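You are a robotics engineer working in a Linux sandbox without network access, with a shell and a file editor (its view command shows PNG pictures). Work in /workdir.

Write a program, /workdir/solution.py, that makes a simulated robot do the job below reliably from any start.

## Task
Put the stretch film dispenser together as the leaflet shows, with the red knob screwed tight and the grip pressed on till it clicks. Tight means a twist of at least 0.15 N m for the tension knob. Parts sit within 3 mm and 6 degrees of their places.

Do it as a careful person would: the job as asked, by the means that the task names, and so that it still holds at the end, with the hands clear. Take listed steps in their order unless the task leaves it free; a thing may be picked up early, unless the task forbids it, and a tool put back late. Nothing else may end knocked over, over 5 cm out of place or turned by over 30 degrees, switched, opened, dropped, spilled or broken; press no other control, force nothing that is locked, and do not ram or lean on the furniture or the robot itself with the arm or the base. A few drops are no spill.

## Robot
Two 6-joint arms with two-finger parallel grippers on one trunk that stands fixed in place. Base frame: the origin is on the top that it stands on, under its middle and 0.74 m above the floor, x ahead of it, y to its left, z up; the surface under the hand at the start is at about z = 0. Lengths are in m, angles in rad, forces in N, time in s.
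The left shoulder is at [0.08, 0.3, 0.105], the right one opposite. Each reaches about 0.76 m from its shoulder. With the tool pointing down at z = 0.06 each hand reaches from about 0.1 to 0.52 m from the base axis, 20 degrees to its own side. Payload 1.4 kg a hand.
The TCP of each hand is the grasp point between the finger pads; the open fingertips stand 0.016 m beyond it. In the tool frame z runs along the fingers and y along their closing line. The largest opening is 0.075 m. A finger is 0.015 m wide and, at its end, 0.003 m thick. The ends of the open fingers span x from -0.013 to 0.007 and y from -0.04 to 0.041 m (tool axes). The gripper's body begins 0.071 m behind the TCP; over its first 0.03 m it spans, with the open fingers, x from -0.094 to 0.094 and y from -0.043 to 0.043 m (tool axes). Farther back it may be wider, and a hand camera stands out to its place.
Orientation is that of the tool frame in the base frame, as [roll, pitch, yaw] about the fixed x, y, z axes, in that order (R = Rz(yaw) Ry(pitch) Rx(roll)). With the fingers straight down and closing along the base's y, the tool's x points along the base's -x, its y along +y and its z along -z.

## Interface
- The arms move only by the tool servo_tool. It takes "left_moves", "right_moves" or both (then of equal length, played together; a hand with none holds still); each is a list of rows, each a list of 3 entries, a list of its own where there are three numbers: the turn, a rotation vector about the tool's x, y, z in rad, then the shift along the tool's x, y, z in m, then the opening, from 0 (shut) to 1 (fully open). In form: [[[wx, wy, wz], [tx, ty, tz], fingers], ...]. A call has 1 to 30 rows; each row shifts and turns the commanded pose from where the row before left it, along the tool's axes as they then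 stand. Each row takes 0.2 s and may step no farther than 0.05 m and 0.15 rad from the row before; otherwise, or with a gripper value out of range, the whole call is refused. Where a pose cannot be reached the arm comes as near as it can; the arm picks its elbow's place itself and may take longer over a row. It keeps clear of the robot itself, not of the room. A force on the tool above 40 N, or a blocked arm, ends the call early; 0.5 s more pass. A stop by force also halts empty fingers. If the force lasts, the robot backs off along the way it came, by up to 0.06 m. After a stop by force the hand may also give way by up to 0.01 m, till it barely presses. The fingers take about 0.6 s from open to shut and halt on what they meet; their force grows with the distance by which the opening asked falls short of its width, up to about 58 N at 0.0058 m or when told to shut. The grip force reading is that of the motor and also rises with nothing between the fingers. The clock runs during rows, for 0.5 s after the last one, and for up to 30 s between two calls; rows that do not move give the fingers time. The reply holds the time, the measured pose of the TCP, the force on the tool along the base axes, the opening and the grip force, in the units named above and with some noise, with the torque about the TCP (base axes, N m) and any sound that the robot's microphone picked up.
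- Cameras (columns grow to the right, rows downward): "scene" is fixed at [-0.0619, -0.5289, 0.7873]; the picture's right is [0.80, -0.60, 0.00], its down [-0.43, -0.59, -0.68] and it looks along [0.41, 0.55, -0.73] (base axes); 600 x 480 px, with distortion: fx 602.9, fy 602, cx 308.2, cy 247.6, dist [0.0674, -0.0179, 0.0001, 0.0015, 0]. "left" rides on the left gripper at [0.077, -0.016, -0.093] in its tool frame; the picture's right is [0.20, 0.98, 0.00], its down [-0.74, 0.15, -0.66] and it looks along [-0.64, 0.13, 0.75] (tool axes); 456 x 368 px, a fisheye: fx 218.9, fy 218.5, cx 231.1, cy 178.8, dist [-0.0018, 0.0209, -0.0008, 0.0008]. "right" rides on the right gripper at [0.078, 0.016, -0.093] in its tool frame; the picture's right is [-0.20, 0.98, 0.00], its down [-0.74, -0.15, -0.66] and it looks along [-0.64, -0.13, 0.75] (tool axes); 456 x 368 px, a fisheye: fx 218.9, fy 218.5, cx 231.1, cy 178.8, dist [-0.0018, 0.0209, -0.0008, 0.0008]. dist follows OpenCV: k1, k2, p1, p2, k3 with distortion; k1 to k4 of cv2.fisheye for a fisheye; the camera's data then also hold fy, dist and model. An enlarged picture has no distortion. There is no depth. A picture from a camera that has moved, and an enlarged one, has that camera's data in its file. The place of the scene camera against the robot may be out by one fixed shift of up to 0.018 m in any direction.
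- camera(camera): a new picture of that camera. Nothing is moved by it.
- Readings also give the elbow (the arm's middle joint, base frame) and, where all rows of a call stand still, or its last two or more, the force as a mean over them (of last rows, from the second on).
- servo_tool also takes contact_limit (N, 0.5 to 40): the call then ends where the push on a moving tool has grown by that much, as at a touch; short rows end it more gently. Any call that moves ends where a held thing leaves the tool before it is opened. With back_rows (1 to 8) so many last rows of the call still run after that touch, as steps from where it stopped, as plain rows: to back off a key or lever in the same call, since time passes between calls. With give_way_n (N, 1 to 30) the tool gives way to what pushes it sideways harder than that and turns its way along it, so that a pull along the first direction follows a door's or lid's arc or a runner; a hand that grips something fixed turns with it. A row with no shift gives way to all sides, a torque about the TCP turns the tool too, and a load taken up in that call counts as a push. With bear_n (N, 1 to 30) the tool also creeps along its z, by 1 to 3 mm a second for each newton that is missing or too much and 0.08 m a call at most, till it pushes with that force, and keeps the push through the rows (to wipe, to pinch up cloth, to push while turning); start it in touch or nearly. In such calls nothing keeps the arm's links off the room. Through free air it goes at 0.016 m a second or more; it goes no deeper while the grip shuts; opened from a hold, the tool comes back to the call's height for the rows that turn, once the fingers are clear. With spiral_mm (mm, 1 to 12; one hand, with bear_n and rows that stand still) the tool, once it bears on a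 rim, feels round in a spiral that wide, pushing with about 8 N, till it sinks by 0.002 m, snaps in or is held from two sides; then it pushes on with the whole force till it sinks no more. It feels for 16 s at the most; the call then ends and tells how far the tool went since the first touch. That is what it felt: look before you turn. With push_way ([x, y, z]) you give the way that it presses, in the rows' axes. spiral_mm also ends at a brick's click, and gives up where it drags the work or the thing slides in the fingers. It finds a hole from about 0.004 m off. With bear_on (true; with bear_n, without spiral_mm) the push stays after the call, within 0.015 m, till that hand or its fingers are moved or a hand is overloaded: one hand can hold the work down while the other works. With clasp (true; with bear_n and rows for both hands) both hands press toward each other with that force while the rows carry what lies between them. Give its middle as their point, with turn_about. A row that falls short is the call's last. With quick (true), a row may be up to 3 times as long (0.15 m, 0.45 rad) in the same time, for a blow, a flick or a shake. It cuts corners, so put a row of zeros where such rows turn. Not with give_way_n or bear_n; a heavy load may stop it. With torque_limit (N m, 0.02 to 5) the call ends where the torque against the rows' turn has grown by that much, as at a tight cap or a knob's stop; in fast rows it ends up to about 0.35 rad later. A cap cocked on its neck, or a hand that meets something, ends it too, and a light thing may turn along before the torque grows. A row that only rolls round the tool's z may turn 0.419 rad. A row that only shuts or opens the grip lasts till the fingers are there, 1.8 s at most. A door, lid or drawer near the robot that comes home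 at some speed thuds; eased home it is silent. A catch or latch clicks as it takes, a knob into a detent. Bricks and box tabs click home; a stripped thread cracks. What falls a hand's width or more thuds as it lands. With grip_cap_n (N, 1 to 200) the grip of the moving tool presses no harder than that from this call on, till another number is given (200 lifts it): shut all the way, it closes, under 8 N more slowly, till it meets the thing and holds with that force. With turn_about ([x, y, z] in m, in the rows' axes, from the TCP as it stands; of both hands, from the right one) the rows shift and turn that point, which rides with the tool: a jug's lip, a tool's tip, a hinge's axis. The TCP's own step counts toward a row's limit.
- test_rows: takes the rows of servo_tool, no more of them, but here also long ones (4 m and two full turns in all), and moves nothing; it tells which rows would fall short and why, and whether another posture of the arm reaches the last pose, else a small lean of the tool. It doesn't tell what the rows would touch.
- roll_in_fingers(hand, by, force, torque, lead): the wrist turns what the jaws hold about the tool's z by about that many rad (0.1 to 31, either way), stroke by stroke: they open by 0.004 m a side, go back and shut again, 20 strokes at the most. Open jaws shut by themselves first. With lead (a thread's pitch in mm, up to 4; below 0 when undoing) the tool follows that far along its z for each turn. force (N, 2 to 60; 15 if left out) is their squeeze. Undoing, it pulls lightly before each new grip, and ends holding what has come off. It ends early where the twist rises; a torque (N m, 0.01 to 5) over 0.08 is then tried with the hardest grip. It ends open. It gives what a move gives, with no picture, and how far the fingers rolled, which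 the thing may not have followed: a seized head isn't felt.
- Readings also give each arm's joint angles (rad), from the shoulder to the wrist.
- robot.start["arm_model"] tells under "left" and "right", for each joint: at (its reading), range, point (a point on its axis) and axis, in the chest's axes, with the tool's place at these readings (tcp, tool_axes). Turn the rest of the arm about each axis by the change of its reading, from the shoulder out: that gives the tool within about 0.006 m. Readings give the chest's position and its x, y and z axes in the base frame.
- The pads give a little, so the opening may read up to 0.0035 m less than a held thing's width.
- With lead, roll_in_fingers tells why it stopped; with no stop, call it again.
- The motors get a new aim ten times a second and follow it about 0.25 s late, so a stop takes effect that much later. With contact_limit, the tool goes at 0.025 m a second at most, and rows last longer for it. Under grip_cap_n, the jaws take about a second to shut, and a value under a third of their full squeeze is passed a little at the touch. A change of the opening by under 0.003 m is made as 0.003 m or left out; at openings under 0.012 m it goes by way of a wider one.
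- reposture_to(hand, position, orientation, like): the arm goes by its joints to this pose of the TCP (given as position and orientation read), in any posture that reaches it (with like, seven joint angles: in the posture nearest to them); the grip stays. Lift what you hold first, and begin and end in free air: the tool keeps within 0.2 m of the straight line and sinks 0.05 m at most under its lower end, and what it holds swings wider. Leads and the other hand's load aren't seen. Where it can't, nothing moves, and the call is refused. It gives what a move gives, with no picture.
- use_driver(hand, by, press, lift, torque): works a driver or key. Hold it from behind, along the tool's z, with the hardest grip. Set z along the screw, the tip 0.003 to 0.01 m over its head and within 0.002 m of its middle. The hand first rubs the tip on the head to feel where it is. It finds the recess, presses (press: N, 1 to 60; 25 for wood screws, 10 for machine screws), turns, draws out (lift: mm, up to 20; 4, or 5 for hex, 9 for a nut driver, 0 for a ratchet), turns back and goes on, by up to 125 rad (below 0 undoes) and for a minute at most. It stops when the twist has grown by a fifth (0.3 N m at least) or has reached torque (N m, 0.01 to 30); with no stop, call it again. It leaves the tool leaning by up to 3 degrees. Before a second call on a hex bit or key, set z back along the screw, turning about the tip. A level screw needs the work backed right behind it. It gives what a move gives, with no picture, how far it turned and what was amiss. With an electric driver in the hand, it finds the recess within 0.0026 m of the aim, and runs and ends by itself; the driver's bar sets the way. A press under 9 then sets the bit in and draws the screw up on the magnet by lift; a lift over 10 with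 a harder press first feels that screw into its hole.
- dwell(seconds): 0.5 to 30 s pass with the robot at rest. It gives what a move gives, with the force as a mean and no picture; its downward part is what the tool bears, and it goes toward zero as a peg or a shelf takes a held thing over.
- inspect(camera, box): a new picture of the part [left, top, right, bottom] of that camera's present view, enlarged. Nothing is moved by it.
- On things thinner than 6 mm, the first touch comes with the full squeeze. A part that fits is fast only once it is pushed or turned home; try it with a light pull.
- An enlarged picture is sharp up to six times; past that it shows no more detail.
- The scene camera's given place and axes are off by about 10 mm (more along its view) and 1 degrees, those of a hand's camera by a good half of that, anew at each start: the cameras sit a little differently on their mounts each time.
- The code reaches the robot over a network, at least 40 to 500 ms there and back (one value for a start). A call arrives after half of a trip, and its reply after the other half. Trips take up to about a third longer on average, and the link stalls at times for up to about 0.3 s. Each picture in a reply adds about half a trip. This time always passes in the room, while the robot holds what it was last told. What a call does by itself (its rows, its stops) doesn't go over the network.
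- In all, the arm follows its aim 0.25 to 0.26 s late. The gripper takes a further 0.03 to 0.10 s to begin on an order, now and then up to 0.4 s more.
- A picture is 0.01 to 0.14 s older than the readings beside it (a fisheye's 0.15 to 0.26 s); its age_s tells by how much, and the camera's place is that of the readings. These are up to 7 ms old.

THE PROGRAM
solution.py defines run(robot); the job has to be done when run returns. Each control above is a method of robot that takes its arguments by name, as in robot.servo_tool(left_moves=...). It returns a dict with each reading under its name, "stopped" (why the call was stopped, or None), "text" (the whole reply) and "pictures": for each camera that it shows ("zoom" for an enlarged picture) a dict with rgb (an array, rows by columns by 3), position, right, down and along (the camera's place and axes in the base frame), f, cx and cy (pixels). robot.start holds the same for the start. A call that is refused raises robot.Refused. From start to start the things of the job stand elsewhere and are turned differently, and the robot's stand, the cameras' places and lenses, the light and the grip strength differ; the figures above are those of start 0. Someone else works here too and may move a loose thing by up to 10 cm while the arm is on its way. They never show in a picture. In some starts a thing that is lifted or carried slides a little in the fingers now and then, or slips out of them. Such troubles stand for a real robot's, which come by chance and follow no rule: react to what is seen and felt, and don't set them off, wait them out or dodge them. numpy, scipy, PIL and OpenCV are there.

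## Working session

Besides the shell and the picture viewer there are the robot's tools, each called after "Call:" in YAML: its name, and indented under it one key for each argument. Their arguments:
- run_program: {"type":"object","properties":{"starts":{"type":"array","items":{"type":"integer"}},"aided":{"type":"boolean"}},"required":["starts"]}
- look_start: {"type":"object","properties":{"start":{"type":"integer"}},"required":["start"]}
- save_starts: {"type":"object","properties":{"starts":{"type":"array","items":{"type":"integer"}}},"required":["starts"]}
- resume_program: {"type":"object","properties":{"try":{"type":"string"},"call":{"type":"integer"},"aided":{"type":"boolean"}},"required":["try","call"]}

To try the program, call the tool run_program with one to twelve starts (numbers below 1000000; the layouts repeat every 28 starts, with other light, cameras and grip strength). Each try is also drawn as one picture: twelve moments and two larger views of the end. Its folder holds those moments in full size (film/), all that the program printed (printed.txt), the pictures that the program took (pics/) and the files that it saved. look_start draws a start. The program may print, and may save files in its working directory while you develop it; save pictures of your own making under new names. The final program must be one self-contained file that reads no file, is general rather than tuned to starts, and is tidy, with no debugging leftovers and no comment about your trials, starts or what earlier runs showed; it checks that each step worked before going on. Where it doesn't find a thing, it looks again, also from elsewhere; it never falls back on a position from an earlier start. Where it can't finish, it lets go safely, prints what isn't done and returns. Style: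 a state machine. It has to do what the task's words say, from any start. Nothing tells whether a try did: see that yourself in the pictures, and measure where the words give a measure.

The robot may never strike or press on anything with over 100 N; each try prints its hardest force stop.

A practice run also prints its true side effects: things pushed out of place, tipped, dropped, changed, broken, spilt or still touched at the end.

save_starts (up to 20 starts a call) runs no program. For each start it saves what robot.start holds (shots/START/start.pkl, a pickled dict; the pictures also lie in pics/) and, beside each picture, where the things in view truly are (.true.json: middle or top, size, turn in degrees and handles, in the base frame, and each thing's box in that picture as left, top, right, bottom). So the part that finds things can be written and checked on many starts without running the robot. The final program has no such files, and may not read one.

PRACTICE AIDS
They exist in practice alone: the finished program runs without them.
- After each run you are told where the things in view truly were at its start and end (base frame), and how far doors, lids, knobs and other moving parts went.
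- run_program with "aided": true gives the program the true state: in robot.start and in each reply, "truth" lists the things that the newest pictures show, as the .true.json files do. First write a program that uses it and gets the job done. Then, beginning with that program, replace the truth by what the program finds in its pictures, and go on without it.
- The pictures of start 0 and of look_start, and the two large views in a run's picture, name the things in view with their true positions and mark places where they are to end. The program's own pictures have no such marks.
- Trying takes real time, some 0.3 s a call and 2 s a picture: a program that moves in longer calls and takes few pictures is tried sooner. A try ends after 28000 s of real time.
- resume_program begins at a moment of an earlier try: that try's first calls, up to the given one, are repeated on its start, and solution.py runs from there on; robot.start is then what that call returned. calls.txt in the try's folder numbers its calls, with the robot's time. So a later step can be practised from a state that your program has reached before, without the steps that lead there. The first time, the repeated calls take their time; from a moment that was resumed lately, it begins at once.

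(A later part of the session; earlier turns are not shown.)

```bash
cd /workdir && cat src/e_room.py src/g_plan.py
```

```text
# ---------------------------------------------------------------- room to move

def distance(points, solid):
    """From points to an upright rounded block (x, half length, half width, rounding, bottom, top)."""
    x, length, width, rounding, low, high = solid
    side = norm(np.maximum(np.abs(points[:, :2] - [x, 0]) - [length, width], 0)) - rounding
    up = np.maximum(low - points[:, 2], points[:, 2] - high)
    return (np.hypot(np.maximum(side, 0), np.maximum(up, 0)) + np.minimum(np.maximum(side, up), 0)).min()


class Room:
    """Where the things are, and the ways for a hand between them.

    loose holds the poses of the parts that lie about, fitted lists those on the frame, and knob is the knob's pose
    once it is on the spindle. A travelling hand stays above floor, which is high while things are still unknown."""

    def __init__(self):
        self.loose = {}
        self.fitted = []
        self.frame = self.knob = None
        self.floor = BOARD + SPINDLE_TOP

    def things(self):
        """Each known thing with its pose."""
        known = dict(self.loose)
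        if self.frame is not None:
            known.update({kind: self.frame @ seat_of(kind) for kind in self.fitted})
            known[FRAME] = self.frame
        return known

    def middle(self, kind):
        return apply(self.loose[kind], kind.middle)

    def is_on_rod(self, kind, T):
        """Whether a part at T has its rod through it."""
        return norm(apply(inv(self.frame @ seat_of(kind)) @ T, kind.middle)[:2]) < 0.6 * kind.radius + 0.005

    def is_perched(self, kind):
        """Whether a loose part is the roll, standing round the spindle on top of the black plug."""
        return kind is ROLL and not lies(self.loose[kind]) and self.loose[kind][2, 3] > BOARD + ROLL.seat

    def gap(self, points, skip=()):
        """The least distance from points to the things, and to the space behind the board where the hands never go."""
        gaps = [1.0]
        for kind, T in self.things().items():
            if kind not in skip:
                local = apply(inv(T), points)
                gaps += [distance(local, solid) for solid in kind.solids]
        if self.frame is not None:
            ahead, aside, z = self.frame[0, 3] + 0.177 - points[:, 0], points[:, 1] - self.frame[1, 3], points[:, 2]
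            gaps += [np.max([ahead + 0.005, aside + 0.29, z - 0.08], axis=0).min(),
                     np.max([0.94 * (ahead + 0.36 * z), -0.26 - aside, z - 0.27], axis=0).min()]
        return min(gaps)

    def margins(self, arm, T, opening, skip=(), flying=False, load=()):
        """How far the hand keeps from its joints' ends, its own foot, the board and the things at a pose.

        Only while flying do the fingers and the points of the load have to keep off the board."""
        body = apply(T, HAND_POINTS)
        points = apply(T, np.vstack([HAND_POINTS, finger_points(round(opening, 3)), *load]))
        own_foot = distance(points - arm.base * [1, 1, 0], (0, 0, 0, 0.07, 0, 0.16))
        gaps = [self.gap(points, skip)]
        if self.frame is not None:
            rods = apply(inv(T) @ self.frame, ROD_BALLS[:, :3])
            gaps += [(norm(rods - np.clip(rods, *block)) - ROD_BALLS[:, 3]).min() for block in HAND_BLOCKS]
        height = (points if flying else body)[:, 2].min() - self.floor
        return np.array([arm.slack(T) - 0.07, own_foot, height, min(gaps)])

    def flying_margins(self, arm, T):
        if arm.load is None:
            return self.margins(arm, T, arm.opening, flying=True)
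        return self.margins(arm, T, arm.span, flying=True, load=[apply(arm.held, arm.load.corners[::6])])

    def clearance(self, arm, T, opening, skip=()):
        """How clear the hand is at a pose; below zero if it collides or is out of reach."""
        return self.margins(arm, T, opening, skip).min() if arm.slack(T) > 0 else -1.0

    def flight(self, arm, T):
        """The same for a hand that is on its way, with what it holds."""
        return self.flying_margins(arm, T).min()

    def route(self, arm, goal):
        """The freest way to a pose, over the things where needed, and by how much it is less free than wished."""
        start, best = arm.tool, (None, 1.0)
        plain_ways = [(height, False) for height in np.r_[0, np.arange(0.08, 0.33, 0.04)]]
        for height, squared in plain_ways + [(height, True) for height in (0.16, 0.2, 0.24, 0.28)]:
            up, over = (arm.aloft(arm.squared(T) if squared else T, height) for T in (start, goal))
            if up is None or over is None:
                continue
            join = arm.arc if squared else lambda a, b: [] if a is b else straight(a, b, 0.025)
            path = join(start, up) + arm.arc(up, over) + join(over, goal)
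            gaps = np.array([self.flying_margins(arm, T) for T in [start] + path])
            places = np.array([T[:3, 3] for T in [start] + path])[:, None]
            wished = np.minimum(gaps[0] + 0.2 * norm(places - places[0]), gaps[-1] + 0.2 * norm(places - places[-1]))
            lack = (np.minimum(wished - 0.003, 0.025) - gaps).max()
            if lack < best[1] and (lack <= 0 or (gaps >= np.minimum(gaps[0], 0.001)).all()):
                best = (path, lack)
            if lack <= 0:
                break
        return best

    def travel(self, arm, goal):
        path = None if goal is None else self.route(arm, goal)[0]
        if path is None:
            raise Setback(f"there is no free way for the {arm.side} arm")
        if not arm.follow(path, rest=1):
            raise Setback(f"the {arm.side} arm was stopped on its way")

    def vantages(self, arm, target, distances, tilts, sights, clear):
        """Free poses from which the camera sees a point.

        Each sight is in degrees off the tool's z: toward the fingertips, and aside."""
        found = []
        for far, tilt, (ahead, aside), turn in product(distances, tilts, sights, range(-60, 61, 15)):
            R = tool_axes(arm.bearing(target) + turn * DEG, tilt * DEG)
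            T = pose(target - R @ (far * rot(-Y * ahead * DEG) @ rot(X * aside * DEG) @ Z + arm.mount[:3, 3]), R)
            if arm.slack(T) > 0.15 and self.flight(arm, T) > clear:
                found.append(T)
        return found


# ---------------------------------------------------------------- choosing poses

FAR = 0.58
TIGHT_ROOMS = (0.0, -0.003, -0.006)

# A way to grip a part: its pose on the board, its pose in the hand, its width there and the opening of the fingers.
Grasp = namedtuple("Grasp", "kind arm place held span opening")


def hover(kind, grip, T, above):
    """A tool's pose on a part at T, raised till the fingertips are this far above the part."""
    return raised(grip, apply(T, kind.corners)[:, 2].max() + above - apply(grip, TIP)[2])


def overlook(arm, kind, grip, T):
    """The pose over such a grip from which the part is looked at first; None if it cannot be reached."""
    return arm.aloft(grip, hover(kind, grip, T, 0.05)[2, 3])


def standing_grips(kind, T, bearing):
    """The tool's poses on a part that stands at T, each with the part's pose as then counted and its awkwardness."""
    for spin in np.arange(0, 360, 60 if kind is KNOB else 12) * DEG:
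        U = T @ pose(R=rot(Z * spin))
        turn = abs(wrap(heading(U[:3, 0]) - bearing)) / DEG
        if turn < 105:
            for tilt in np.r_[kind.tilt + np.array([0, -4, 6, 12]) * DEG, np.array([2, 12, 44]) * DEG]:
                R, tip = tool_axes(0, tilt), kind.tip + 0.006 * max(0, tilt - kind.tilt)
                yield U @ pose(Z * tip - R @ TIP, R), U, turn / 25 + abs(tilt - kind.tilt) / DEG / 5


def lying_grips(kind, T):
    """The same for a part that lies or is upside down; the farther the hand can then right it, the better."""
    tilts = np.array([0, -10, 10, -20, 20, -30, 32, 44]) * DEG
    for U in [T] + [T @ turn_about(kind.middle, rot(X * np.pi))] * kind.reversible:
        waist, ground = apply(U, Z * kind.waist), apply(U, kind.corners)[:, 2].min()
        first, step = (heading(U[:3, 2]), 180) if lies(U) else (heading(U[:3, 0]), 60 if kind is KNOB else 20)
        for yaw, tilt in product(first + np.arange(0, 360, step) * DEG, tilts):
            R, lowest = tool_axes(yaw, tilt), ground + 0.004 + 0.005 * abs(tilt)
            tip = waist + R[:, 2] * np.clip((waist[2] - lowest) / np.cos(tilt), 0.004, 0.0105)
            grip = raised(pose(tip - R @ TIP, R), max(0, lowest - tip[2]))
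            yield grip, U, abs(tilt) / DEG / 10 + (kind is not GRIP) * lean_left(inv(grip) @ U) / DEG / 2


def settings(arm):
    """The ways to set the held part down at the origin, the best first; each with the pose that it then drops into."""
    kind = arm.load
    if kind is GRIP:
        rest = kind.resting(kind.rests[0])
        yield rest @ pose(R=rot(-Z * (heading(arm.held[2, :3]) + 30 * DEG))), rest
        yield kind.resting(0), kind.resting(0)
        return
    points = np.vstack([kind.corners, apply(inv(arm.held), finger_points(round(arm.span, 3)))])
    for lean in sorted(np.r_[0, righting_tilt(arm.held) - np.arange(-38, 47, 7) * DEG], key=abs):
        R = rot(arm.held[1, :3] * lean)
        T = pose(Z * (BOARD - (points @ R[2]).min()) - R @ kind.middle * [1, 1, 0], R)
        for rest, most in zip(kind.rests, kind.settles):
            if rest - 5 * DEG <= abs(lean) <= most + 2 * DEG and apply(T, kind.corners)[:, 2].min() < BOARD + 0.02:
                yield T, pose(R=rot(Z * heading(R[:, 2]))) @ kind.resting(rest)


class Planner:
    """Chooses grasps, places and poses; picks counts how often something was picked for the part that is due."""

    def __init__(self, room, left, right):
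        self.room, self.left, self.right = room, left, right
        self.picks = 0

    def fitter(self, kind):
        return self.right if kind is GRIP else self.left

    def grasps(self, arm, kind, T, least=0.003):
        """Ways to grip a part that rests at T with this much room, best first; failed picks stir their order."""
        room, found, chance = self.room, [], np.random.default_rng(self.picks)
        span = kind.width if kind.ready(T) else 2 * kind.radius - 0.003 * (kind is KNOB)
        grips = standing_grips(kind, T, arm.bearing(T[:3, 3])) if lean_of(T) <= 0.5 else lying_grips(kind, T)
        for grip, U, awkward in grips:
            poses = [grip, raised(grip, 0.035), hover(kind, grip, T, 0.008)]
            for opening, merit in ((kind.opening, 0), (span + 0.009, -8)):
                clear = min(room.clearance(arm, V, opening, [kind]) for V in poses)
                over = overlook(arm, kind, grip, T) if clear > least else None
                if over is not None and room.clearance(arm, over, opening, [kind]) > 0.008:
                    merit += min(clear, 0.016) / MM - awkward + chance.normal() * np.clip(self.picks - 2, 0, 4)
                    found.append((merit, Grasp(kind, arm, U, inv(grip) @ U, span, opening)))
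                    break
        return ranked(found)

    def spins(self, arm, kind, held, poses, skip=(), spare=1.0):
        """The free spins about the vertical for these poses of a held part, best first; spare scales the room asked."""
        found = []
        for spin in np.arange(0, 360, 8) * DEG:
            tools = [spun(T, T[:3, 3], spin) @ inv(held) for T in poses]
            slack = min(arm.slack(T) for T in tools)
            if slack > 0.075 + 0.025 * spare:
                turn = abs(wrap(facing(tools[0]) - arm.bearing(tools[0][:3, 3]))) / DEG
                clear = min(self.room.clearance(arm, T, kind.opening, skip) for T in tools)
                if clear > 0.003 * spare:
                    found.append((min(clear, 0.025) / MM - turn / 10 + min(slack, 0.25) * 20, spin))
        return ranked(found)

    def fitting_spin(self, arm, kind, held, spare=0.3):
        """The spin with which a part so held can go over its rod; None if there is none."""
        heights = (kind.rod_top + 0.03, max(kind.seat, kind.rod_top - 0.05))
        poses = [self.room.frame @ seat_of(kind, height) for height in heights]
        return next(iter(self.spins(arm, kind, held, poses, self.room.fitted, spare)), None)

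    def fitting_grasps(self, kind, T):
        """The grasps of a part that rests at T with which it can be fitted."""
        arm = self.fitter(kind)
        if kind.ready(T) and norm((apply(T, kind.middle) - arm.base)[:2]) < FAR:
            for spare, grasp in product((1.8, 1), self.grasps(arm, kind, T)[:20]):
                if self.fitting_spin(arm, kind, grasp.held, spare) is not None:
                    yield grasp

    def any_grasps(self, kind, *rooms):
        """The grasps of a loose part by either hand; the right one goes first unless the part is far from it."""
        T = self.room.loose[kind]
        arms = sorted((self.left, self.right), key=lambda arm: norm(T[:3, 3] - arm.base) + 0.17 * (arm is self.left))
        for least, arm in product(rooms, arms):
            yield from self.grasps(arm, kind, T, least)[:10]

    def choices(self, kind):
        """What may be picked when this part is due, best first.

        Parts that the roll would box in, or that are in the way, are picked to be moved aside."""
        room, loose = self.room, self.room.loose
        others = sorted(set(loose) - {kind}, key=lambda other: norm(loose[other][:3, 3] - loose[kind][:3, 3]))
        for other in others:
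            if kind is ROLL and norm((room.middle(other) - apply(room.frame, X * SPINDLE_X))[:2]) < 0.1:
                yield from self.any_grasps(other, 0.003, *TIGHT_ROOMS)
        yield from self.fitting_grasps(kind, loose[kind])
        yield from self.any_grasps(kind, 0.003)
        for other in others:
            if norm(loose[other][:3, 3] - loose[kind][:3, 3]) < 0.17:
                yield from self.any_grasps(other, 0.003)
        yield from self.any_grasps(kind, *TIGHT_ROOMS)

    def pick(self, due):
        """The best grasp to which there is a free way."""
        self.picks += 1
        for most_lack in (0.006, 0.02):
            for grasp in self.choices(due):
                kind, arm, T, held, _, arm.opening = grasp
                if self.room.route(arm, overlook(arm, kind, T @ inv(held), T))[1] < most_lack:
                    return grasp
        raise Setback(f"the {due.name} cannot be gripped where it is")

    def promising(self, arm, kind, T):
        """Whether a part that rests at T can be fitted from there, or else be righted a good deal further."""
        if kind.ready(T):
            return any(self.fitting_grasps(kind, T))
        return any(lean_left(grasp.held) <= max(0.1, lean_of(T) - 0.9) for grasp in self.grasps(arm, kind, T)[:1])

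    def place(self, arm, lift):
        """A free pose on the board for the held part, with room to come down by lift; a promising one if possible."""
        room, kind = self.room, arm.load
        sides = (-1, 1) if arm is self.left and kind is not GRIP else (-1,)
        spots = [room.frame[:3, 3] * [1, 1, 0] + [x, side * y, 0]
                 for x, y, side in product(np.arange(-0.06, 0.1, 0.03), np.arange(0.26, 0.1, -0.03), sides)]
        spots.sort(key=lambda p: 0.1 * norm(p - self.fitter(kind).base) - min(room.gap(p[None] + Z * 0.017), 0.085))
        for choosy, (setting, rest), spot in product((True, False), settings(arm), spots):
            T = pose(spot) @ setting
            for spin in self.spins(arm, kind, arm.held, [T, raised(T, lift)])[:None if lies(rest) else 1]:
                ends = [spun(pose(spot, rot(Z * more * DEG)) @ rest, T[:3, 3], spin) for more in (0, -20, 20)]
                free = room.gap(apply(ends[0], kind.corners)) > 0.008
                if free and (not choosy or all(self.promising(arm, kind, U) for U in ends)):
                    return spun(T, T[:3, 3], spin)
        raise Setback(f"there is no room to set the {kind.name} down")

    def vantage(self, watcher, target):
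        """A pose from which an arm sees a point from the side of the other arm's camera; None if there is none."""
        worker = watcher.other
        hand = apply(worker.tool, np.vstack([HAND_POINTS, finger_points(FULL_OPENING)]))
        own = unit(target - (worker.tool @ worker.mount)[:3, 3])
        usual = (0.26, 0.31), (32, 42), [(28, 0)]
        wider = (0.21, 0.26), (22, 32, 42, 55), product((28, 14), (0, -18, 18))
        for choice in (usual, wider):
            found = []
            for T in self.room.vantages(watcher, target, *choice, 0.025):
                sight = target - (T @ watcher.mount)[:3, 3]
                apart = norm(apply(T, np.vstack([HAND_POINTS, TIP]))[:, None] - hand).min()
                merit = min(abs(np.cross(own, unit(sight))[2]), 0.75) - norm(sight) + min(watcher.slack(T), 0.4) / 4
                if apart > 0.06 and merit > 0:
                    found.append((merit, T))
            if found:
                return ranked(found)[0]
        return None

    def pressing(self, arm):
        """The tool's pose on the rubber grip, in its axes, with the fingertips on its top."""
        seat = self.room.frame @ seat_of(GRIP)
        for tilt in range(8, 40, 4):
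            R = tool_axes(0, tilt * DEG)
            touch = pose(Z * GRIP.height - R @ TIP, R)
            spins = self.spins(arm, GRIP, inv(touch), [seat, raised(seat, 0.04)], [GRIP])
            if spins:
                return pose(R=rot(Z * spins[0])) @ touch
        raise Setback("the top of the rubber grip cannot be reached")
```

```bash
cd /workdir && cat src/a_geom.py src/b_things.py
```

```text
"""Put a stretch film dispenser together with two arms.

As the leaflet shows, the brake disc, the black plug, the roll, the orange plug, the collar and the knob go onto the
thin spindle; the knob is screwed tight, and the rubber grip is pressed onto the thick post till it clicks.

All things are found by laying the outlines of their shapes on the hand cameras' pictures. The arms' own errors are
learnt at the start from views of the frame. The left hand fits the spindle's parts and the right hand the grip, while
the other hand's camera watches from the side. A part that is out of reach, boxed in or fallen over is first set down
elsewhere. Job is the state machine; Eyes measures, Planner chooses poses, and Room finds free ways.
"""
from collections import namedtuple
from functools import lru_cache
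from itertools import product

import cv2
import numpy as np
from scipy.optimize import least_squares
from scipy.spatial.transform import Rotation

# ---------------------------------------------------------------- geometry

X, Y, Z = np.eye(3)
DEG = np.pi / 180
MM = 0.001


def ranked(pairs):
    """The things from (merit, thing) pairs, best first."""
    return [thing for _, thing in sorted(pairs, key=lambda pair: -pair[0])]


def unit(v):
    v = np.asarray(v, float)
    return v / (np.linalg.norm(v, axis=-1, keepdims=True) + 1e-12)


def norm(v):
    return np.linalg.norm(v, axis=-1)


def rot(w):
    return cv2.Rodrigues(np.asarray(w, float))[0]


def rotvec(R):
    return Rotation.from_matrix(R[:3, :3]).as_rotvec()


def swing(a, b):
    """The least rotation that takes direction a to direction b."""
    axis = np.cross(a, b)
    return rot(unit(axis) * np.arctan2(norm(axis), np.dot(a, b)))


def pose(p=(0, 0, 0), R=None):
    """A place and a rotation as one 4 x 4 matrix."""
    T = np.eye(4)
    T[:3, 3] = p
    if R is not None:
        T[:3, :3] = R
    return T


def inv(T):
    return pose(-T[:3, :3].T @ T[:3, 3], T[:3, :3].T)


def apply(T, points):
    return np.asarray(points) @ T[:3, :3].T + T[:3, 3]


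def twist(x):
    return pose(x[:3], rot(x[3:6]))


def untwist(T):
    return np.r_[T[:3, 3], rotvec(T)]


def turn_about(point, R):
    return pose(point - R @ point, R)


def raised(T, by):
    return pose(Z * by) @ T


def spun(T, point, angle):
    """The pose turned about the vertical through a point."""
    return turn_about(point, rot(Z * angle)) @ T


def levelled(T, point):
    """The pose set level, with this point of it kept in its place."""
    R = rot(Z * heading(T[:3, 0]))
    return pose(apply(T, point) - R @ point, R)


def wrap(a):
    return (a + np.pi) % (2 * np.pi) - np.pi


def heading(v):
    return np.arctan2(v[1], v[0])


def level(yaw):
    return np.array([np.cos(yaw), np.sin(yaw), 0.0])


def angle_about(axis, a, b):
    """The angle from a to b round an axis."""
    a, b = a - axis * (a @ axis), b - axis * (b @ axis)
    return np.arctan2(axis @ np.cross(a, b), a @ b)


def tool_axes(yaw, tilt):
    """Fingers down with the camera behind them, swung by tilt toward the heading yaw."""
    return rot(Z * yaw) @ rot(-Y * tilt) @ np.diag([-1.0, 1.0, -1.0])


def facing(T):
    """The heading yaw of a tool's pose."""
    return heading(np.cross(T[:3, 1], Z))


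def lean_of(T):
    return np.arccos(np.clip(T[2, 2], -1, 1))


def lies(T):
    return 0.5 < lean_of(T) < np.pi - 0.5


def righting_tilt(held):
    """The tool's tilt at which a part that is so held stands upright."""
    return np.arctan2(-held[0, 2], -held[2, 2])


def lean_left(held):
    """How far a part that is so held still leans when the hand, close to the board, has righted it all it can."""
    tilt = righting_tilt(held)
    return abs(tilt - np.clip(tilt, -28 * DEG, 40 * DEG))


def straight(start, goal, step=0.02, turn=0.08):
    """The poses along a straight move."""
    w, d = rotvec(inv(start) @ goal), goal[:3, 3] - start[:3, 3]
    n = int(max(norm(d) / step, norm(w) / turn)) + 1
    return [pose(start[:3, 3] + d * t, start[:3, :3] @ rot(w * t)) for t in np.arange(1, n + 1) / n]


def lathe(profile, centre=(0, 0), n=48):
    """The corners of a convex turned body; (radius, height) pairs and centre are in mm."""
    a = np.arange(n) * 2 * np.pi / n
    return MM * np.vstack([np.c_[centre[0] + r * np.cos(a), centre[1] + r * np.sin(a), np.full(n, z)]
                           for r, z in profile])


def box(xs, ys, zs):
    return np.array([[x, y, z] for x in xs for y in ys for z in zs], float)


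# ---------------------------------------------------------------- the things

# The board's top is in the base frame. The other measures are in the dispenser frame's own axes, which have their
# origin under the middle of its plate and x toward the spindle. TIP is between the fingertips, in tool axes.
BOARD = 0.012
PLATE = 0.008
SPINDLE_X, SPINDLE_TOP = 0.042, 0.156
POST_X, POST_TOP = -0.056, 0.108
FULL_OPENING = 0.075
TIP = np.array([-0.002, 0.0, 0.016])

# Each colour's direction in the plane of chroma and how far it may be off, in degrees.
CHROMA = np.array([[1, -1, 0] / np.sqrt(2), [1, 1, -2] / np.sqrt(6)], np.float32)
HUES = {"blue": (-118, 25), "brown": (59, 12), "green": (172, 28),
        "orange": (60, 12), "brass": (78, 9), "red": (34, 12)}


def puck(radius, low, high, edge):
    return lathe([(radius - edge, low), (radius, low + edge), (radius, high - edge), (radius - edge, high)])


class Kind:
    """A sort of part. Its origin is the middle of its foot, and its z is up once it is fitted.

    Given in mm: seat, the height of its foot in the frame; width, where it is gripped; tip, the height
    of the fingertips on it; waist, the height at which it is gripped if it does not stand.
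    Given in degrees: tilt, how far the hand best leans with it; rests, the leans in which it can rest,
    each with the greatest lean from which it settles into that one; turns, those about z in which it looks different.
    Its shape is a list of convex bodies, each with its tone; its solids are simpler ones for keeping clear of it."""

    def __init__(self, name, tone, bodies, seat=0, width=0, tip=0, waist=0, tilt=0, rests=((0, 0),), turns=(0,),
                 squeeze=40, rod=(SPINDLE_X, SPINDLE_TOP)):
        self.name, self.tone, self.turns, self.squeeze = name, tone, turns, squeeze
        self.seat, self.width, self.tip, self.waist = seat * MM, width * MM, tip * MM, waist * MM
        self.tilt, (self.rests, self.settles) = tilt * DEG, np.array(rests).T * DEG
        self.reversible = rests[-1][0] == 90
        self.rod_x, self.rod_top = rod
        self.shape = [(tone, body) for body in bodies]
        self.corners = np.vstack(bodies)
        self.height, self.radius = self.corners[:, 2].max(), norm(self.corners[:, :2]).max()
        self.middle = Z * self.height / 2
        self.solids = list({(0, 0, 0, round(norm(b[:, :2]).max(), 4), b[:, 2].min(), b[:, 2].max()) for b in bodies})
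        self.opening = min(FULL_OPENING, 2 * self.radius + 0.017)

    def resting(self, lean):
        """Its pose on the board with its middle over the origin, leaning this far toward x."""
        R = rot(Y * lean) @ rot(Z * 30 * DEG * (lean > 0))
        return pose(Z * (BOARD - (self.corners @ R[2]).min()) - R @ self.middle * [1, 1, 0], R)

    def settled(self, T):
        """A pose of it, with its lean changed to the nearest one at rest."""
        lean = min(self.rests, key=lambda rest: abs(rest - lean_of(T)))
        axis = np.sin(lean) * level(heading(T[:3, 2])) + np.cos(lean) * Z
        return turn_about(apply(T, self.middle), swing(T[:3, 2], axis)) @ T

    def ready(self, T):
        """Whether it rests at T in a way from which it can be picked and fitted."""
        return lean_of(T) <= 0.5 or lies(T) and self.rests[0] > 0


DISC = Kind("brake disc", "brown", [puck(22, 0, 9, 0.6)], seat=8, width=44, tip=5, waist=4.5, tilt=33,
            rests=((0, 60), (90, 90)))
BLACK_PLUG = Kind("black core plug", "dark", [puck(29, 0, 5.5, 0.6), lathe([(18.6, 5.5), (18.6, 20.6), (16, 27)])],
                  seat=17, width=37.2, tip=12, waist=3, tilt=30, rests=((0, 60), (121, 129), (180, 180)))
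ROLL = Kind("stretch film roll", "green", [puck(28.1, 0, 100, 1.3)],
            seat=22.5, width=56, tip=59, waist=58, tilt=30, rests=((0, 22), (90, 90)), squeeze=20)
ORANGE_PLUG = Kind("orange core plug", "orange", [lathe([(16, 0), (18.6, 6), (18.6, 20)]), puck(28, 20, 29, 0.6)],
                   seat=102.5, width=56, tip=25, waist=24.5, tilt=24, rests=((0, 36), (59, 106), (180, 180)))
COLLAR = Kind("thrust collar", "brass", [puck(15, 0, 9, 0.75)], seat=131.5, width=30, tip=5, waist=4.5, tilt=24,
              rests=((0, 60), (90, 90)))
KNOB = Kind("tension knob", "red",
            [puck(11, 0, 10.5, 0.5), lathe([(18.4, 10), (18.4, 21.7), (15.4, 25)])]
            + [lathe([(7.4, 10), (7.4, 21.7), (4.4, 25)], 14.1 * level(a * DEG), 24) for a in range(30, 360, 60)],
            seat=140.5, width=37.2, tip=7, waist=16.5, tilt=22, rests=((0, 28), (53, 70), (90, 106), (180, 180)),
            turns=(0, -20, 20))
GRIP = Kind("rubber grip", "dark",
            [lathe([(18.3, 0), (18.3, 6.4), (15.7, 12.3)]), lathe([(15.7, 12.3), (15.7, 107.8), (13.5, 110)])],
            seat=8, width=31.4, tip=62, waist=62, tilt=40, rests=((91.4, 91.4), (0, 0), (180, 180)),
            squeeze=6, rod=(POST_X, POST_TOP))
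STACK = [DISC, BLACK_PLUG, ROLL, ORANGE_PLUG, COLLAR, KNOB]
PARTS = STACK + [GRIP]

FRAME = Kind("dispenser frame", "blue",
             [np.vstack([lathe([(7.5, 0), (7.5, 7.2), (6.7, 8)], corner, 24)
                         for corner in product((-77.5, 77.5), (-32.5, 32.5))])])
LABEL = box((-82.2, -69.8), (-25.4, 25.4), [8]) * MM
RODS = [(SPINDLE_X, 0, 0, 0.005, 0, SPINDLE_TOP), (POST_X, 0, 0, 0.008, 0, POST_TOP)]
STOPS = (0, 0.0895, 0.044, 0.005, 0, 0.0055)
FRAME.solids = [(0, 0.08, 0.035, 0.005, 0, PLATE), STOPS] + RODS


def seat_of(kind, height=None):
    """A part's pose in the frame: seated, or with its foot at this height."""
    return pose([kind.rod_x, 0, kind.seat if height is None else height])


def moved(shape, T):
    return [(tone, apply(T, body)) for tone, body in shape]


def bodies_of(shape, T):
    return [apply(T, body) for _, body in shape]


def plain(shape):
    """The shape with no regard to its colours: any edge counts for it."""
    return [("steel", body) for _, body in shape]


def frame_shape(fitted):
    """The frame with these parts on it, as seen from above and from the side of the post."""
    shape, top = FRAME.shape + [("white", LABEL)], PLATE / MM
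    for kind in STACK:
        if kind in fitted:
            shape += [(tone, b) for tone, b in moved(kind.shape, seat_of(kind)) if b[:, 2].max() > (top + 1) * MM]
            top = (kind.seat + kind.height) / MM
    for radius, low, high in ((5, top, 136), (4, max(top, 136), SPINDLE_TOP / MM)):
        if low < high:
            profile = [(radius, low), (radius, high - 0.5), (radius - 0.5, high)]
            shape.append(("steel", lathe(profile, (SPINDLE_X / MM, 0), 24)))
    if GRIP in fitted:
        return shape + moved(GRIP.shape, seat_of(GRIP))
    profile = [(8, PLATE / MM), (8, POST_TOP / MM - 4), (5.8, POST_TOP / MM)]
    return shape + [("steel", lathe(profile, (POST_X / MM, 0), 24))]


def finger_shape(opening):
    """The fingers in tool axes; each section gives z, front x, back x and thickness."""
    sections = np.array([(16, 3.8, -8.9, 2.85), (-11.8, 4.2, -29, 7.5), (-45, 6.4, -53, 19), (-60, 7, -94, 24)]) * MM
    bodies = []
    for pair in zip(sections, sections[1:]):
        for side in (-1, 1):
            body = np.array([(x, y, z) for z, front, back, thick in pair
                             for x, y in ((front, 0), (front, thick), (back, 0), (back, 0.00285))])
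            body[:, 1] = side * (body[:, 1] + opening / 2 + 0.0002)
            bodies.append(body)
    return [("dark" if k < 4 else None, body) for k, body in enumerate(bodies)]


@lru_cache(maxsize=None)
def finger_points(opening):
    """Points on the outside of the fingers, in tool axes."""
    points = []
    for z in np.linspace(0.016, -0.06, 13):
        back = np.interp(z, [-0.045, 0.016], [-0.094, -0.009])
        front = np.interp(z, [0, 0.016], [0.007, 0.004])
        thick = np.interp(z, [-0.06, -0.012, 0.016], [0.027, 0.008, 0.003])
        for x in np.linspace(front, back, 2 + int((front - back) / 0.014)):
            points += [(x, side * (opening / 2 + y), z) for side in (-1, 1) for y in (0, thick)]
    return np.array(points)


# The palm, the camera's bar and the wrist, as lowest and highest corners in tool axes.
HAND_BLOCKS = MM * np.array([[(-94, -43, -110), (7, 43, -60)],
                             [(0, -32, -120), (98, 32, -90)],
                             [(-84, -40, -205), (-4, 40, -110)]])
HAND_POINTS = np.vstack([box(*np.linspace(low, high, 5).T[:2], (low[2], high[2])) for low, high in HAND_BLOCKS])
ROD_BALLS = np.array([(x, 0, z, radius) for x, _, _, radius, _, top in RODS
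                      for z in np.linspace(0.02, top - radius, 20)])
```

```bash
cd /workdir && cat src/d_arm.py; cat extra.py; cat hooks.py
```

```text
# ---------------------------------------------------------------- the arms

class Setback(Exception):
    """A step did not work."""


class Chain:
    """An arm's kinematics. Of its seven joint readings the third stands for no joint."""

    JOINTS = [0, 1, 3, 4, 5, 6]

    def __init__(self, start, side):
        model, chest = start["arm_model"][side], np.array(start["chest position"])
        self.at = np.array(model["at"])[self.JOINTS]
        self.range = np.array(model["range"])[self.JOINTS]
        self.points = np.array(model["point"])[self.JOINTS] + chest
        self.axes = unit(np.array(model["axis"])[self.JOINTS])
        self.tool = pose(model["tcp"] + chest, Rotation.from_matrix(np.array(model["tool_axes"]).T).as_matrix())
        self.wrist = self.points[5] + self.axes[5] * ((self.points[4] - self.points[5]) @ self.axes[5])
        self.wrist_in_tool = apply(inv(self.tool), self.wrist)
        # The arm sways when its elbow is almost straight, so that is counted as out of range.
        self.range[2, 0] = self.at[2] - angle_about(self.axes[1], *np.diff(self.points[1:4], axis=0)) + 0.33

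    def forward(self, q):
        T = np.eye(4)
        for point, axis, angle in zip(self.points, self.axes, q - self.at):
            T = T @ turn_about(point, rot(axis * angle))
        return T @ self.tool

    def inverse(self, T):
        """The joints' angles for a pose of the tool; None if it is too far or too near."""
        P, A, across = self.points, self.axes, self.axes[1]
        wrist = apply(T, self.wrist_in_tool)
        swivel = angle_about(A[0], self.wrist - P[0], wrist - P[0])
        back = rot(-A[0] * swivel)
        wrist, turn = P[0] + back @ (wrist - P[0]), back @ T[:3, :3] @ self.tool[:3, :3].T
        pitch = angle_about(across, A[5], turn @ A[5])
        span = wrist - rot(across * pitch) @ (self.wrist - P[3]) - P[1]
        upper, fore = P[2] - P[1], P[3] - P[2]
        a, b, c = norm([upper, fore, span])
        if not abs(a - b) < c < a + b:
            return None
        elbow = np.arccos((c * c - a * a - b * b) / (2 * a * b)) - angle_about(across, upper, fore)
        shoulder = angle_about(across, upper + rot(across * elbow) @ fore, span)
        turn = rot(-across * pitch) @ turn
        sideways = angle_about(A[4], A[5], turn @ A[5])
        roll = angle_about(A[5], across, rot(-A[4] * sideways) @ turn @ across)
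        middle = self.range.mean(axis=1)
        return middle + wrap(self.at + [swivel, shoulder, elbow, pitch - shoulder - elbow, sideways, roll] - middle)


class Arm:
    """One arm with its camera. Poses are true ones: the joints' offsets are allowed for.

    mount is the camera's pose in the tool. load is the kind of the part in the fingers, held is its pose in the tool
    and span its width. aim sums up the rows that were sent."""

    def __init__(self, robot, readings, side):
        self.robot, self.readings, self.side = robot, readings, side
        self.chain = Chain(robot.start, side)
        self.base = self.chain.points[0]
        self.outward = np.sign(self.base[1])
        self.offsets = np.zeros(6)
        self.lens = Lens(robot.start["pictures"][side])
        self.given_mount = self.finger_mount = self.mount = inv(self.read_pose) @ self.lens.given
        self.opening = FULL_OPENING
        self.load = self.held = self.span = None
        self.aim = np.eye(4)
        self.clicked = False
        self.other = None

    def read(self, name):
        return np.array(self.readings[f"{self.side}_{name}"])

    @property
    def read_pose(self):
        return pose(self.read("position"), Rotation.from_euler("xyz", self.read("orientation")).as_matrix())

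    @property
    def width(self):
        return float(self.read("grip_width"))

    @property
    def tool(self):
        return self.chain.forward(self.chain.inverse(self.read_pose) + self.offsets)

    @property
    def load_shape(self):
        """The held part's shape; the rubber grip is flattened between the fingers."""
        across, squash = self.held[1, :3], 0.07 * (self.load is GRIP)
        return moved(self.load.shape, pose(R=np.eye(3) - squash * np.outer(across, across)))

    def joints(self, T):
        q = self.chain.inverse(T)
        return None if q is None else q - self.offsets

    def slack(self, T):
        """How far the joints stay from their ends at this pose."""
        q = self.joints(T)
        return -1.0 if q is None else min((q - self.chain.range[:, 0]).min(), (self.chain.range[:, 1] - q).min())

    def bearing(self, point):
        return heading(point - self.base)

    def squared(self, T):
        """The pose turned to face away from the arm's foot."""
        return spun(T, T[:3, 3], self.bearing(T[:3, 3]) - facing(T))

    def aloft(self, T, height):
        """The pose at this height at least, leaning as far as the arm needs; None if that cannot be reached."""
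        if T[2, 3] >= height:
            return T if self.slack(T) > -0.5 else None
        across = np.cross(level(self.bearing(T[:3, 3])), Z)
        for lean in np.r_[0:50:5, -5:-35:-5] * DEG:
            higher = pose([T[0, 3], T[1, 3], height], rot(across * lean) @ T[:3, :3])
            if self.slack(higher) > 0.12:
                return higher
        return None

    def outstretched(self, yaw, reach, lean, height):
        """A pose over the board at this reach from the arm's foot; yaw, to its own side, and lean are in degrees."""
        yaw = self.outward * yaw * DEG
        return self.aloft(pose(self.base * [1, 1, 0] + reach * level(yaw), tool_axes(yaw, lean * DEG)), height)

    def arc(self, start, goal):
        """The poses along an even move of the joints."""
        a, b = self.chain.inverse(start), self.chain.inverse(goal)
        n = int(np.abs(b - a) @ [16, 14, 12, 10, 8, 8] * 0.6) + 1
        while True:
            path = [start] + [self.chain.forward(a + (b - a) * t) for t in np.arange(1, n + 1) / n]
            steps = np.array([untwist(inv(p) @ q) for p, q in zip(path, path[1:])])
            excess = max(norm(steps[:, :3]).max() / 0.032, norm(steps[:, 3:]).max() / 0.13)
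            if excess <= 1:
                return path[1:]
            n = int(n * excess) + 1

    def play(self, rows, **limits):
        """Run rows; tells whether they all ran."""
        for first in range(0, len(rows), 30):
            batch = rows[first:first + 30]
            reply = self.robot.servo_tool(**{self.side + "_moves": batch}, **limits)
            self.readings.update(reply)
            self.clicked |= any(sound in str(reply.get("heard")) for sound in ("snap", "click"))
            for turn, shift, _ in batch:
                self.aim = self.aim @ pose(shift, rot(turn))
            if self.load and self.width < self.span - 0.012:
                kind, self.load = self.load, None
                raise Setback(f"the {kind.name} is not in the hand")
            if reply["stopped"] or "out of reach" in reply["text"]:
                return False
        return True

    def row(self, step=np.eye(4)):
        return [list(rotvec(step)), list(step[:3, 3]), 0.0 if self.load else self.opening / FULL_OPENING]

    def follow(self, path, rest=0, **limits):
        """Take the tool through these poses, and rest for some rows."""
        joints = [self.joints(T) for T in path]
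        if any(q is None for q in joints):
            raise Setback("a pose is out of reach")
        poses = [self.read_pose]
        for q in joints:
            poses += straight(poses[-1], self.chain.forward(q), 0.045, 0.145)
        return self.play([self.row(inv(a) @ b) for a, b in zip(poses, poses[1:])] + [self.row()] * rest, **limits)

    def line(self, goal, step=0.02, rest=0, **limits):
        return self.follow(straight(self.tool, goal, step), rest, **limits)

    def retrace(self, aim, rise):
        """Take back the rows since the arm had this aim, and so its push, and rise a little more."""
        aims = [self.aim] + straight(self.aim, aim @ pose(self.tool[2, :3] * rise), 0.01)
        self.play([self.row(inv(a) @ b) for a, b in zip(aims, aims[1:])] + [self.row()])

    def wiggle(self, radius):
        """Go once round a small level circle and back to its middle."""
        ring = [np.zeros(3)] + [radius * level(a) for a in np.arange(9) * np.pi / 4] + [np.zeros(3)]
        self.play([self.row(pose((b - a) @ self.tool[:3, :3])) for a, b in zip(ring, ring[1:])])

    def come_down(self, goal):
        """Lower the fingertips to a pose, nudging them against the arm's friction; backs off if they are blocked."""
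        aim = self.aim
        self.line(raised(goal, 0.003), 0.008)
        for _ in range(3):
            if 0.0008 < norm(apply(self.tool, TIP) - apply(goal, TIP)) < 0.012:
                self.line(goal, rest=1)
        if apply(self.tool, TIP)[2] > apply(goal, TIP)[2] + 0.006:
            self.retrace(aim, 0.005)
            raise Setback(f"something is in the way of the {self.side} fingers")

    def open(self, opening):
        self.load, self.opening = None, opening
        self.play([self.row()] * 2)

    def shut(self, kind, span):
        """Grip a part where it is this wide."""
        self.load, self.span = kind, span
        self.play([self.row()] * 3, grip_cap_n=kind.squeeze)

    def pause(self):
        self.readings.update(self.robot.dwell(seconds=0.5))

    def look(self, points=None, margin=0.0):
        """A picture, enlarged round these points if any are given; None if they are out of view."""
        if points is None:
            return View(self.robot.camera(camera=self.side)["pictures"][self.side], self)
        near = apply(inv(self.tool @ self.mount), points)
        uv, grow = self.lens.project(near), 4 + margin * self.lens.f[0] / norm(near.mean(axis=0))
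        low, high = np.maximum(uv.min(axis=0) - grow, 0), np.minimum(uv.max(axis=0) + grow, self.lens.size)
        if (high - low).min() < 16:
            return None
        reply = self.robot.inspect(camera=self.side, box=[int(v) for v in np.r_[low, high]])
        return View(reply["pictures"]["zoom"], self)


_enter = Job.enter; DROPPED = set()
def enter(self, mouth, depth):
    arm, kind = self.arm, self.kind
    rng = np.random.default_rng(int(abs(self.room.frame[0, 3]) * 1e7) + PARTS.index(kind))
    if kind is ROLL and mouth < kind.rod_top and kind not in DROPPED:
        arm.line(self.on_rod(mouth + rng.uniform(.004, .03), level(rng.uniform(0, 6.3)) * rng.uniform(.007, .011)), .005, rest=2)
    else:
        _enter(self, mouth, depth)
        if kind in DROPPED or kind is ROLL: return
    DROPPED.add(kind); log('   DROP', kind.name); arm.open(kind.opening)
    raise Setback('forced drop')
Job.enter = enter
def grip_knob(self):
    self.tight = True; self.lift_clear(self.left); return self.choose
Job.grip_knob = grip_knob


# ======== dev hooks
import pickle, time, traceback, inspect as _insp
np.set_printoptions(precision=1, suppress=True, linewidth=170)
LOG = open('log.txt', 'w'); DUMP = []; N = [0]; TRUTH = {}
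_print = print
def log(*a): _print(*a, file=LOG, flush=True)
def print(*a): log('!!', *a); _print(*a)
def mm(v): return np.round(np.asarray(v) * 1e3, 1)
def tilt_of(T): return np.round(np.degrees([T[0, 2], T[1, 2]]), 1)
class Rec:
    def __init__(s, robot):
        s._r = robot; s.start = robot.start; s.Refused = robot.Refused
        for t in robot.start.get('truth', []): TRUTH[t['name']] = t
    def __getattr__(s, n):
        def f(**kw):
            r = getattr(s._r, n)(**kw); N[0] += 1
            for t in r.get('truth', []): TRUTH[t['name']] = t
            if n == 'servo_tool':
                for side in ('left', 'right'):
                    if side + '_moves' in kw:
                        rows = kw[side + '_moves']
                        extra = [l[:110] for l in r['text'].split('\n') if not l.startswith(('left', 'right', 'clock', 'chest', 'stop', 'head'))]
                        who = [fr.function for fr in _insp.stack()[1:7] if fr.function not in ('play', 'follow', 'run', 'w', 'f')][:2]
                        log(f" #{N[0]} {r['clock']}s {side[0]} {'<'.join(who)} n{len(rows)}", {k: v for k, v in kw.items() if 'moves' not in k} or '', mm(r[side + '_position']), 'F', r[side + '_wrist_force'], 'Tz', r[side + '_ft_torque'][2], 'w', r[side + '_grip_width'], r[side + '_grasp_force'], (r['stopped'] or '')[:80], extra or '')
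            DUMP.append(dict(n=N[0], call=n, kw=kw, r={k: v for k, v in r.items() if k not in ('truth',)}))
            return r
        return f
def overlay(view, local, T, cover, name):
    im = np.ascontiguousarray(view.rgb[:, :, ::-1]).copy()
    hid = view.mask(cover, 2 + int(0.006 * view.f[0]))
    for tone, P, uv, n in outline(view, local, T, hid):
        off, cl = find_edges(view, tone, uv, n, 3)
        for p, o, c in zip(uv, off, cl): cv2.circle(im, tuple((p * 4).astype(int)), 4, (0, 255, 0) if abs(o) < 1.5 and c > .3 else (0, 0, 255), -1, cv2.LINE_AA, 2)
    cv2.putText(im, name, (3, 14), 0, 0.5, (0, 255, 255), 1)
    return im
FITS = []; LAST = [None]; CHOSEN = [None]; MR = open('mr.pkl', 'wb')
_Vi = View.__init__
def Vi(self, data, arm): _Vi(self, data, arm); self.rgb = data['rgb']
View.__init__ = Vi
_mr = match_resting
def match_resting(view, kind, poses, cover, thorough, doubt):
    CHOSEN[0] = out = _mr(view, kind, poses, cover, thorough, doubt)
    pickle.dump(dict(n=N[0], camera=view.camera, kind=kind.name, poses=poses, cover=[b.astype(np.float32) for b in cover], thorough=thorough, truth=TRUTH.get(kind.name), out=out and (out.support, out.pose)), MR); MR.flush()
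    return out
_fo = fit_outline
def fit_outline(view, shape, expected, leeway, cover, start, reach):
    f = _fo(view, shape, expected, leeway, cover, start, reach); FITS.append([f, f.pose, shape, cover]); return f
_ma = match
def match(*a, **k):
    f = _ma(*a, **k); FITS[-1][0] = f; return f
def seen(owner, name, describe):
    old = owner[name] if isinstance(owner, dict) else getattr(owner, name)
    def w(*a, **k):
        del FITS[:]; out = old(*a, **k); good = out is not None and out is not False; LAST[0] = out
        if FITS:
            f, T, sh, cov = max(FITS, key=lambda q: q[0].support + (q[0] is CHOSEN[0]))
            tag = f'{N[0]:03d}_{name}'
            cv2.imwrite(tag + '.jpg', overlay(f.view, sh, T, cov, f'{tag} {f.support:.2f} {"ok" if good else "NO"}'))
            log(f'{tag}', 'ok' if good else 'NO', f'{f.support:.2f} n{f.points}', *describe(f, *a)); del FITS[:]
        else: log(name, 'no view')
        return out
    if isinstance(owner, dict): owner[name] = w
    else: setattr(owner, name, w)
def vs_truth(kind, T):
    t = TRUTH.get(kind.name)
    return ('err', mm(apply(T, kind.middle if kind is not FRAME else Z * 0.078) - t['centre']), 'ttilt', t['tilt']) if t else ()
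seen(globals(), 'see_fingers', lambda f, arm: (arm.side, mm(untwist(inv(arm.given_mount) @ arm.mount)[:3]), np.degrees(untwist(inv(arm.given_mount) @ arm.mount)[3:])))
seen(Eyes, 'see_frame', lambda f, job, arm, T, *a: (arm.side, 'shift at tip', mm(apply(f.pose, [SPINDLE_X, 0, SPINDLE_TOP]) - apply(T, [SPINDLE_X, 0, SPINDLE_TOP])), 'tilt', tilt_of(f.pose), *vs_truth(FRAME, f.pose)))
seen(Eyes, 'see_rod', lambda f, job, arm: (arm.side, 'shift at tip', mm(apply(f.pose, [arm.load.rod_x, 0, arm.load.rod_top]) - apply(job.room.frame, [arm.load.rod_x, 0, arm.load.rod_top]))))
seen(Eyes, 'see_loose', lambda f, job, arm, kind, T: (arm.side, kind.name, mm(f.pose[:3, 3]), 'shift', mm(f.pose[:3, 3] - T[0][:3, 3]), 'lean', round(np.degrees(np.arccos(np.clip(f.pose[2,2],-1,1)))), 'h', round(np.degrees(heading(f.pose[:3,2]))), *vs_truth(kind, f.pose)))
seen(globals(), 'see_load', lambda f, arm, *a: (arm.side, arm.load.name, 'held', mm(arm.held[:3, 3]), 'axis', np.degrees(np.arcsin(arm.held[:2, 2])), *vs_truth(arm.load, f.pose)))
seen(Eyes, 'see_from_side', lambda f, job, arm, T: ('own', mm(T[:3, 3]), tilt_of(T), *(('side', mm(LAST[0][:3, 3]), tilt_of(LAST[0])) if LAST[0] is not None else ())))
seen(Eyes, 'see_fitted', lambda f, job, arm, kind, *a: (arm.side, kind.name, mm(f.pose[2, 3] - BOARD - kind.seat), TRUTH.get(kind.name, {}).get('centre'), TRUTH.get(kind.name, {}).get('tilt')))
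seen(Eyes, 'see_perched', lambda f, job, arm: (arm.side, mm((inv(job.room.frame @ seat_of(ROLL)) @ f.pose)[:3, 3]), tilt_of(f.pose), *vs_truth(ROLL, f.pose)))
seen(Eyes, 'see_knob', lambda f, job, arm: (mm(apply(inv(job.room.frame), f.pose[:3, 3])), tilt_of(f.pose), *[TRUTH.get(KNOB.name, {}).get(q) for q in ('centre', 'yaw', 'tilt')], 'frame', *[TRUTH.get(FRAME.name, {}).get(q) for q in ('centre', 'yaw', 'tilt')]))
_si = Eyes.line_up
def si(self, arm, *a):
    out = _si(self, arm, *a); T = inv(self.room.frame) @ arm.tool @ arm.held; t, f = TRUTH.get(arm.load.name), TRUTH.get(FRAME.name)
    log('   fused', mm(T[:3, 3]), tilt_of(T), 'middle', mm(apply(T, arm.load.middle)), *(('truly', mm(np.array(t['centre']) - f['centre'] + Z * 0.078), t['tilt']) if t else ())); return out
Eyes.line_up = si
_cal = calibrate
def calibrate(arms, sights, frame):
    out = _cal(arms, sights, frame); log('calib', mm(out[:3, 3]), round(np.degrees(heading(out[:3, 0])), 1), np.array([norm(untwist(inv(out) @ f.view.arm.chain.forward(f.view.joints + f.view.arm.offsets) @ f.view.arm.mount @ inv(f.view.camera) @ f.pose) / ([0.0015] * 3 + [0.006] * 3)) for f in sights]), *[np.degrees(a.offsets) for a in arms]); return out
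_line = Arm.line
def line(self, goal, *a, **k):
    out = _line(self, goal, *a, **k); T = self.tool; log('      miss', mm(T[:3, 3] - goal[:3, 3]), np.degrees(rotvec(T @ inv(goal))), *(('foot', mm(apply(inv(JOB[0].room.frame) @ T, self.held[:3, 3]))) if self.load and JOB[0].room.frame is not None else ())); return out
Arm.line = line
_wig = Arm.wiggle
def wig(self, r):
    _wig(self, r); log('      miss wiggle foot', mm(apply(inv(JOB[0].room.frame) @ self.tool, self.held[:3, 3])))
Arm.wiggle = wig
def state_hook(name):
    old = getattr(Job, name)
    def w(self):
        log(f'== {name}', getattr(self.kind, 'name', ''), getattr(self.arm, 'side', ''), f'call {N[0]} cpu {time.process_time():.0f}'); snapshot(self, name); return old(self)
    w.__name__ = name
    setattr(Job, name, w)
def snapshot(job, name):
    k = lambda x: None if x is None else x.name
    pickle.dump(dict(state=name, n=N[0], kind=k(job.kind), arm=getattr(job.arm, 'side', None), start={q: v for q, v in job.left.robot.start.items() if q != 'truth'} if N[0] == 0 else None,
        arms=[{**{q: v for q, v in vars(a).items() if q not in ('robot', 'readings', 'load', 'chain', 'lens', 'other')}, 'load': k(a.load)} for a in job.arms],
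        room={**vars(job.room), 'loose': {q.name: v for q, v in job.room.loose.items()}, 'fitted': [q.name for q in job.room.fitted]},
        job={q: v for q, v in vars(job).items() if isinstance(v, (int, float, bool, str, np.ndarray))}, picks=job.plan.picks, thorough=job.eyes.thorough), SNAP); SNAP.flush()
SNAP = open('snap.pkl', 'wb'); JOB = []
for _n in STATES:
    if hasattr(Job, _n): state_hook(_n)
def run(robot):
    robot = Rec(robot)
    try:
        if RESUME:
            import base64, zlib
            first, S = pickle.loads(zlib.decompress(base64.b64decode(RESUME))); now = robot.start; robot.start = first
            job = Job(robot); JOB.append(job); K = {q.name: q for q in PARTS}; K[None] = None; N[0] = S['n']
            job.left.readings.update(now)
            for a, d in zip(job.arms, S['arms']): vars(a).update(d); a.load = K[d['load']]
            vars(job.room).update(S['room']); job.room.loose = {K[q]: v for q, v in S['room']['loose'].items()}; job.room.fitted = [K[q] for q in S['room']['fitted']]
            vars(job).update(S['job']); job.kind = K[S['kind']]; job.arm = S['arm'] and getattr(job, S['arm']); job.rise = getattr(job, S['state']); job.plan.picks = S['picks']; job.eyes.thorough = S['thorough']
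        else:
            job = Job(robot); JOB.append(job)
        job.run()
    except Exception:
        log(traceback.format_exc()); _print(traceback.format_exc()[-200:])
    log('END calls', N[0], 'cpu', time.process_time())
    pickle.dump(DUMP, open('dump.pkl', 'wb'))
```

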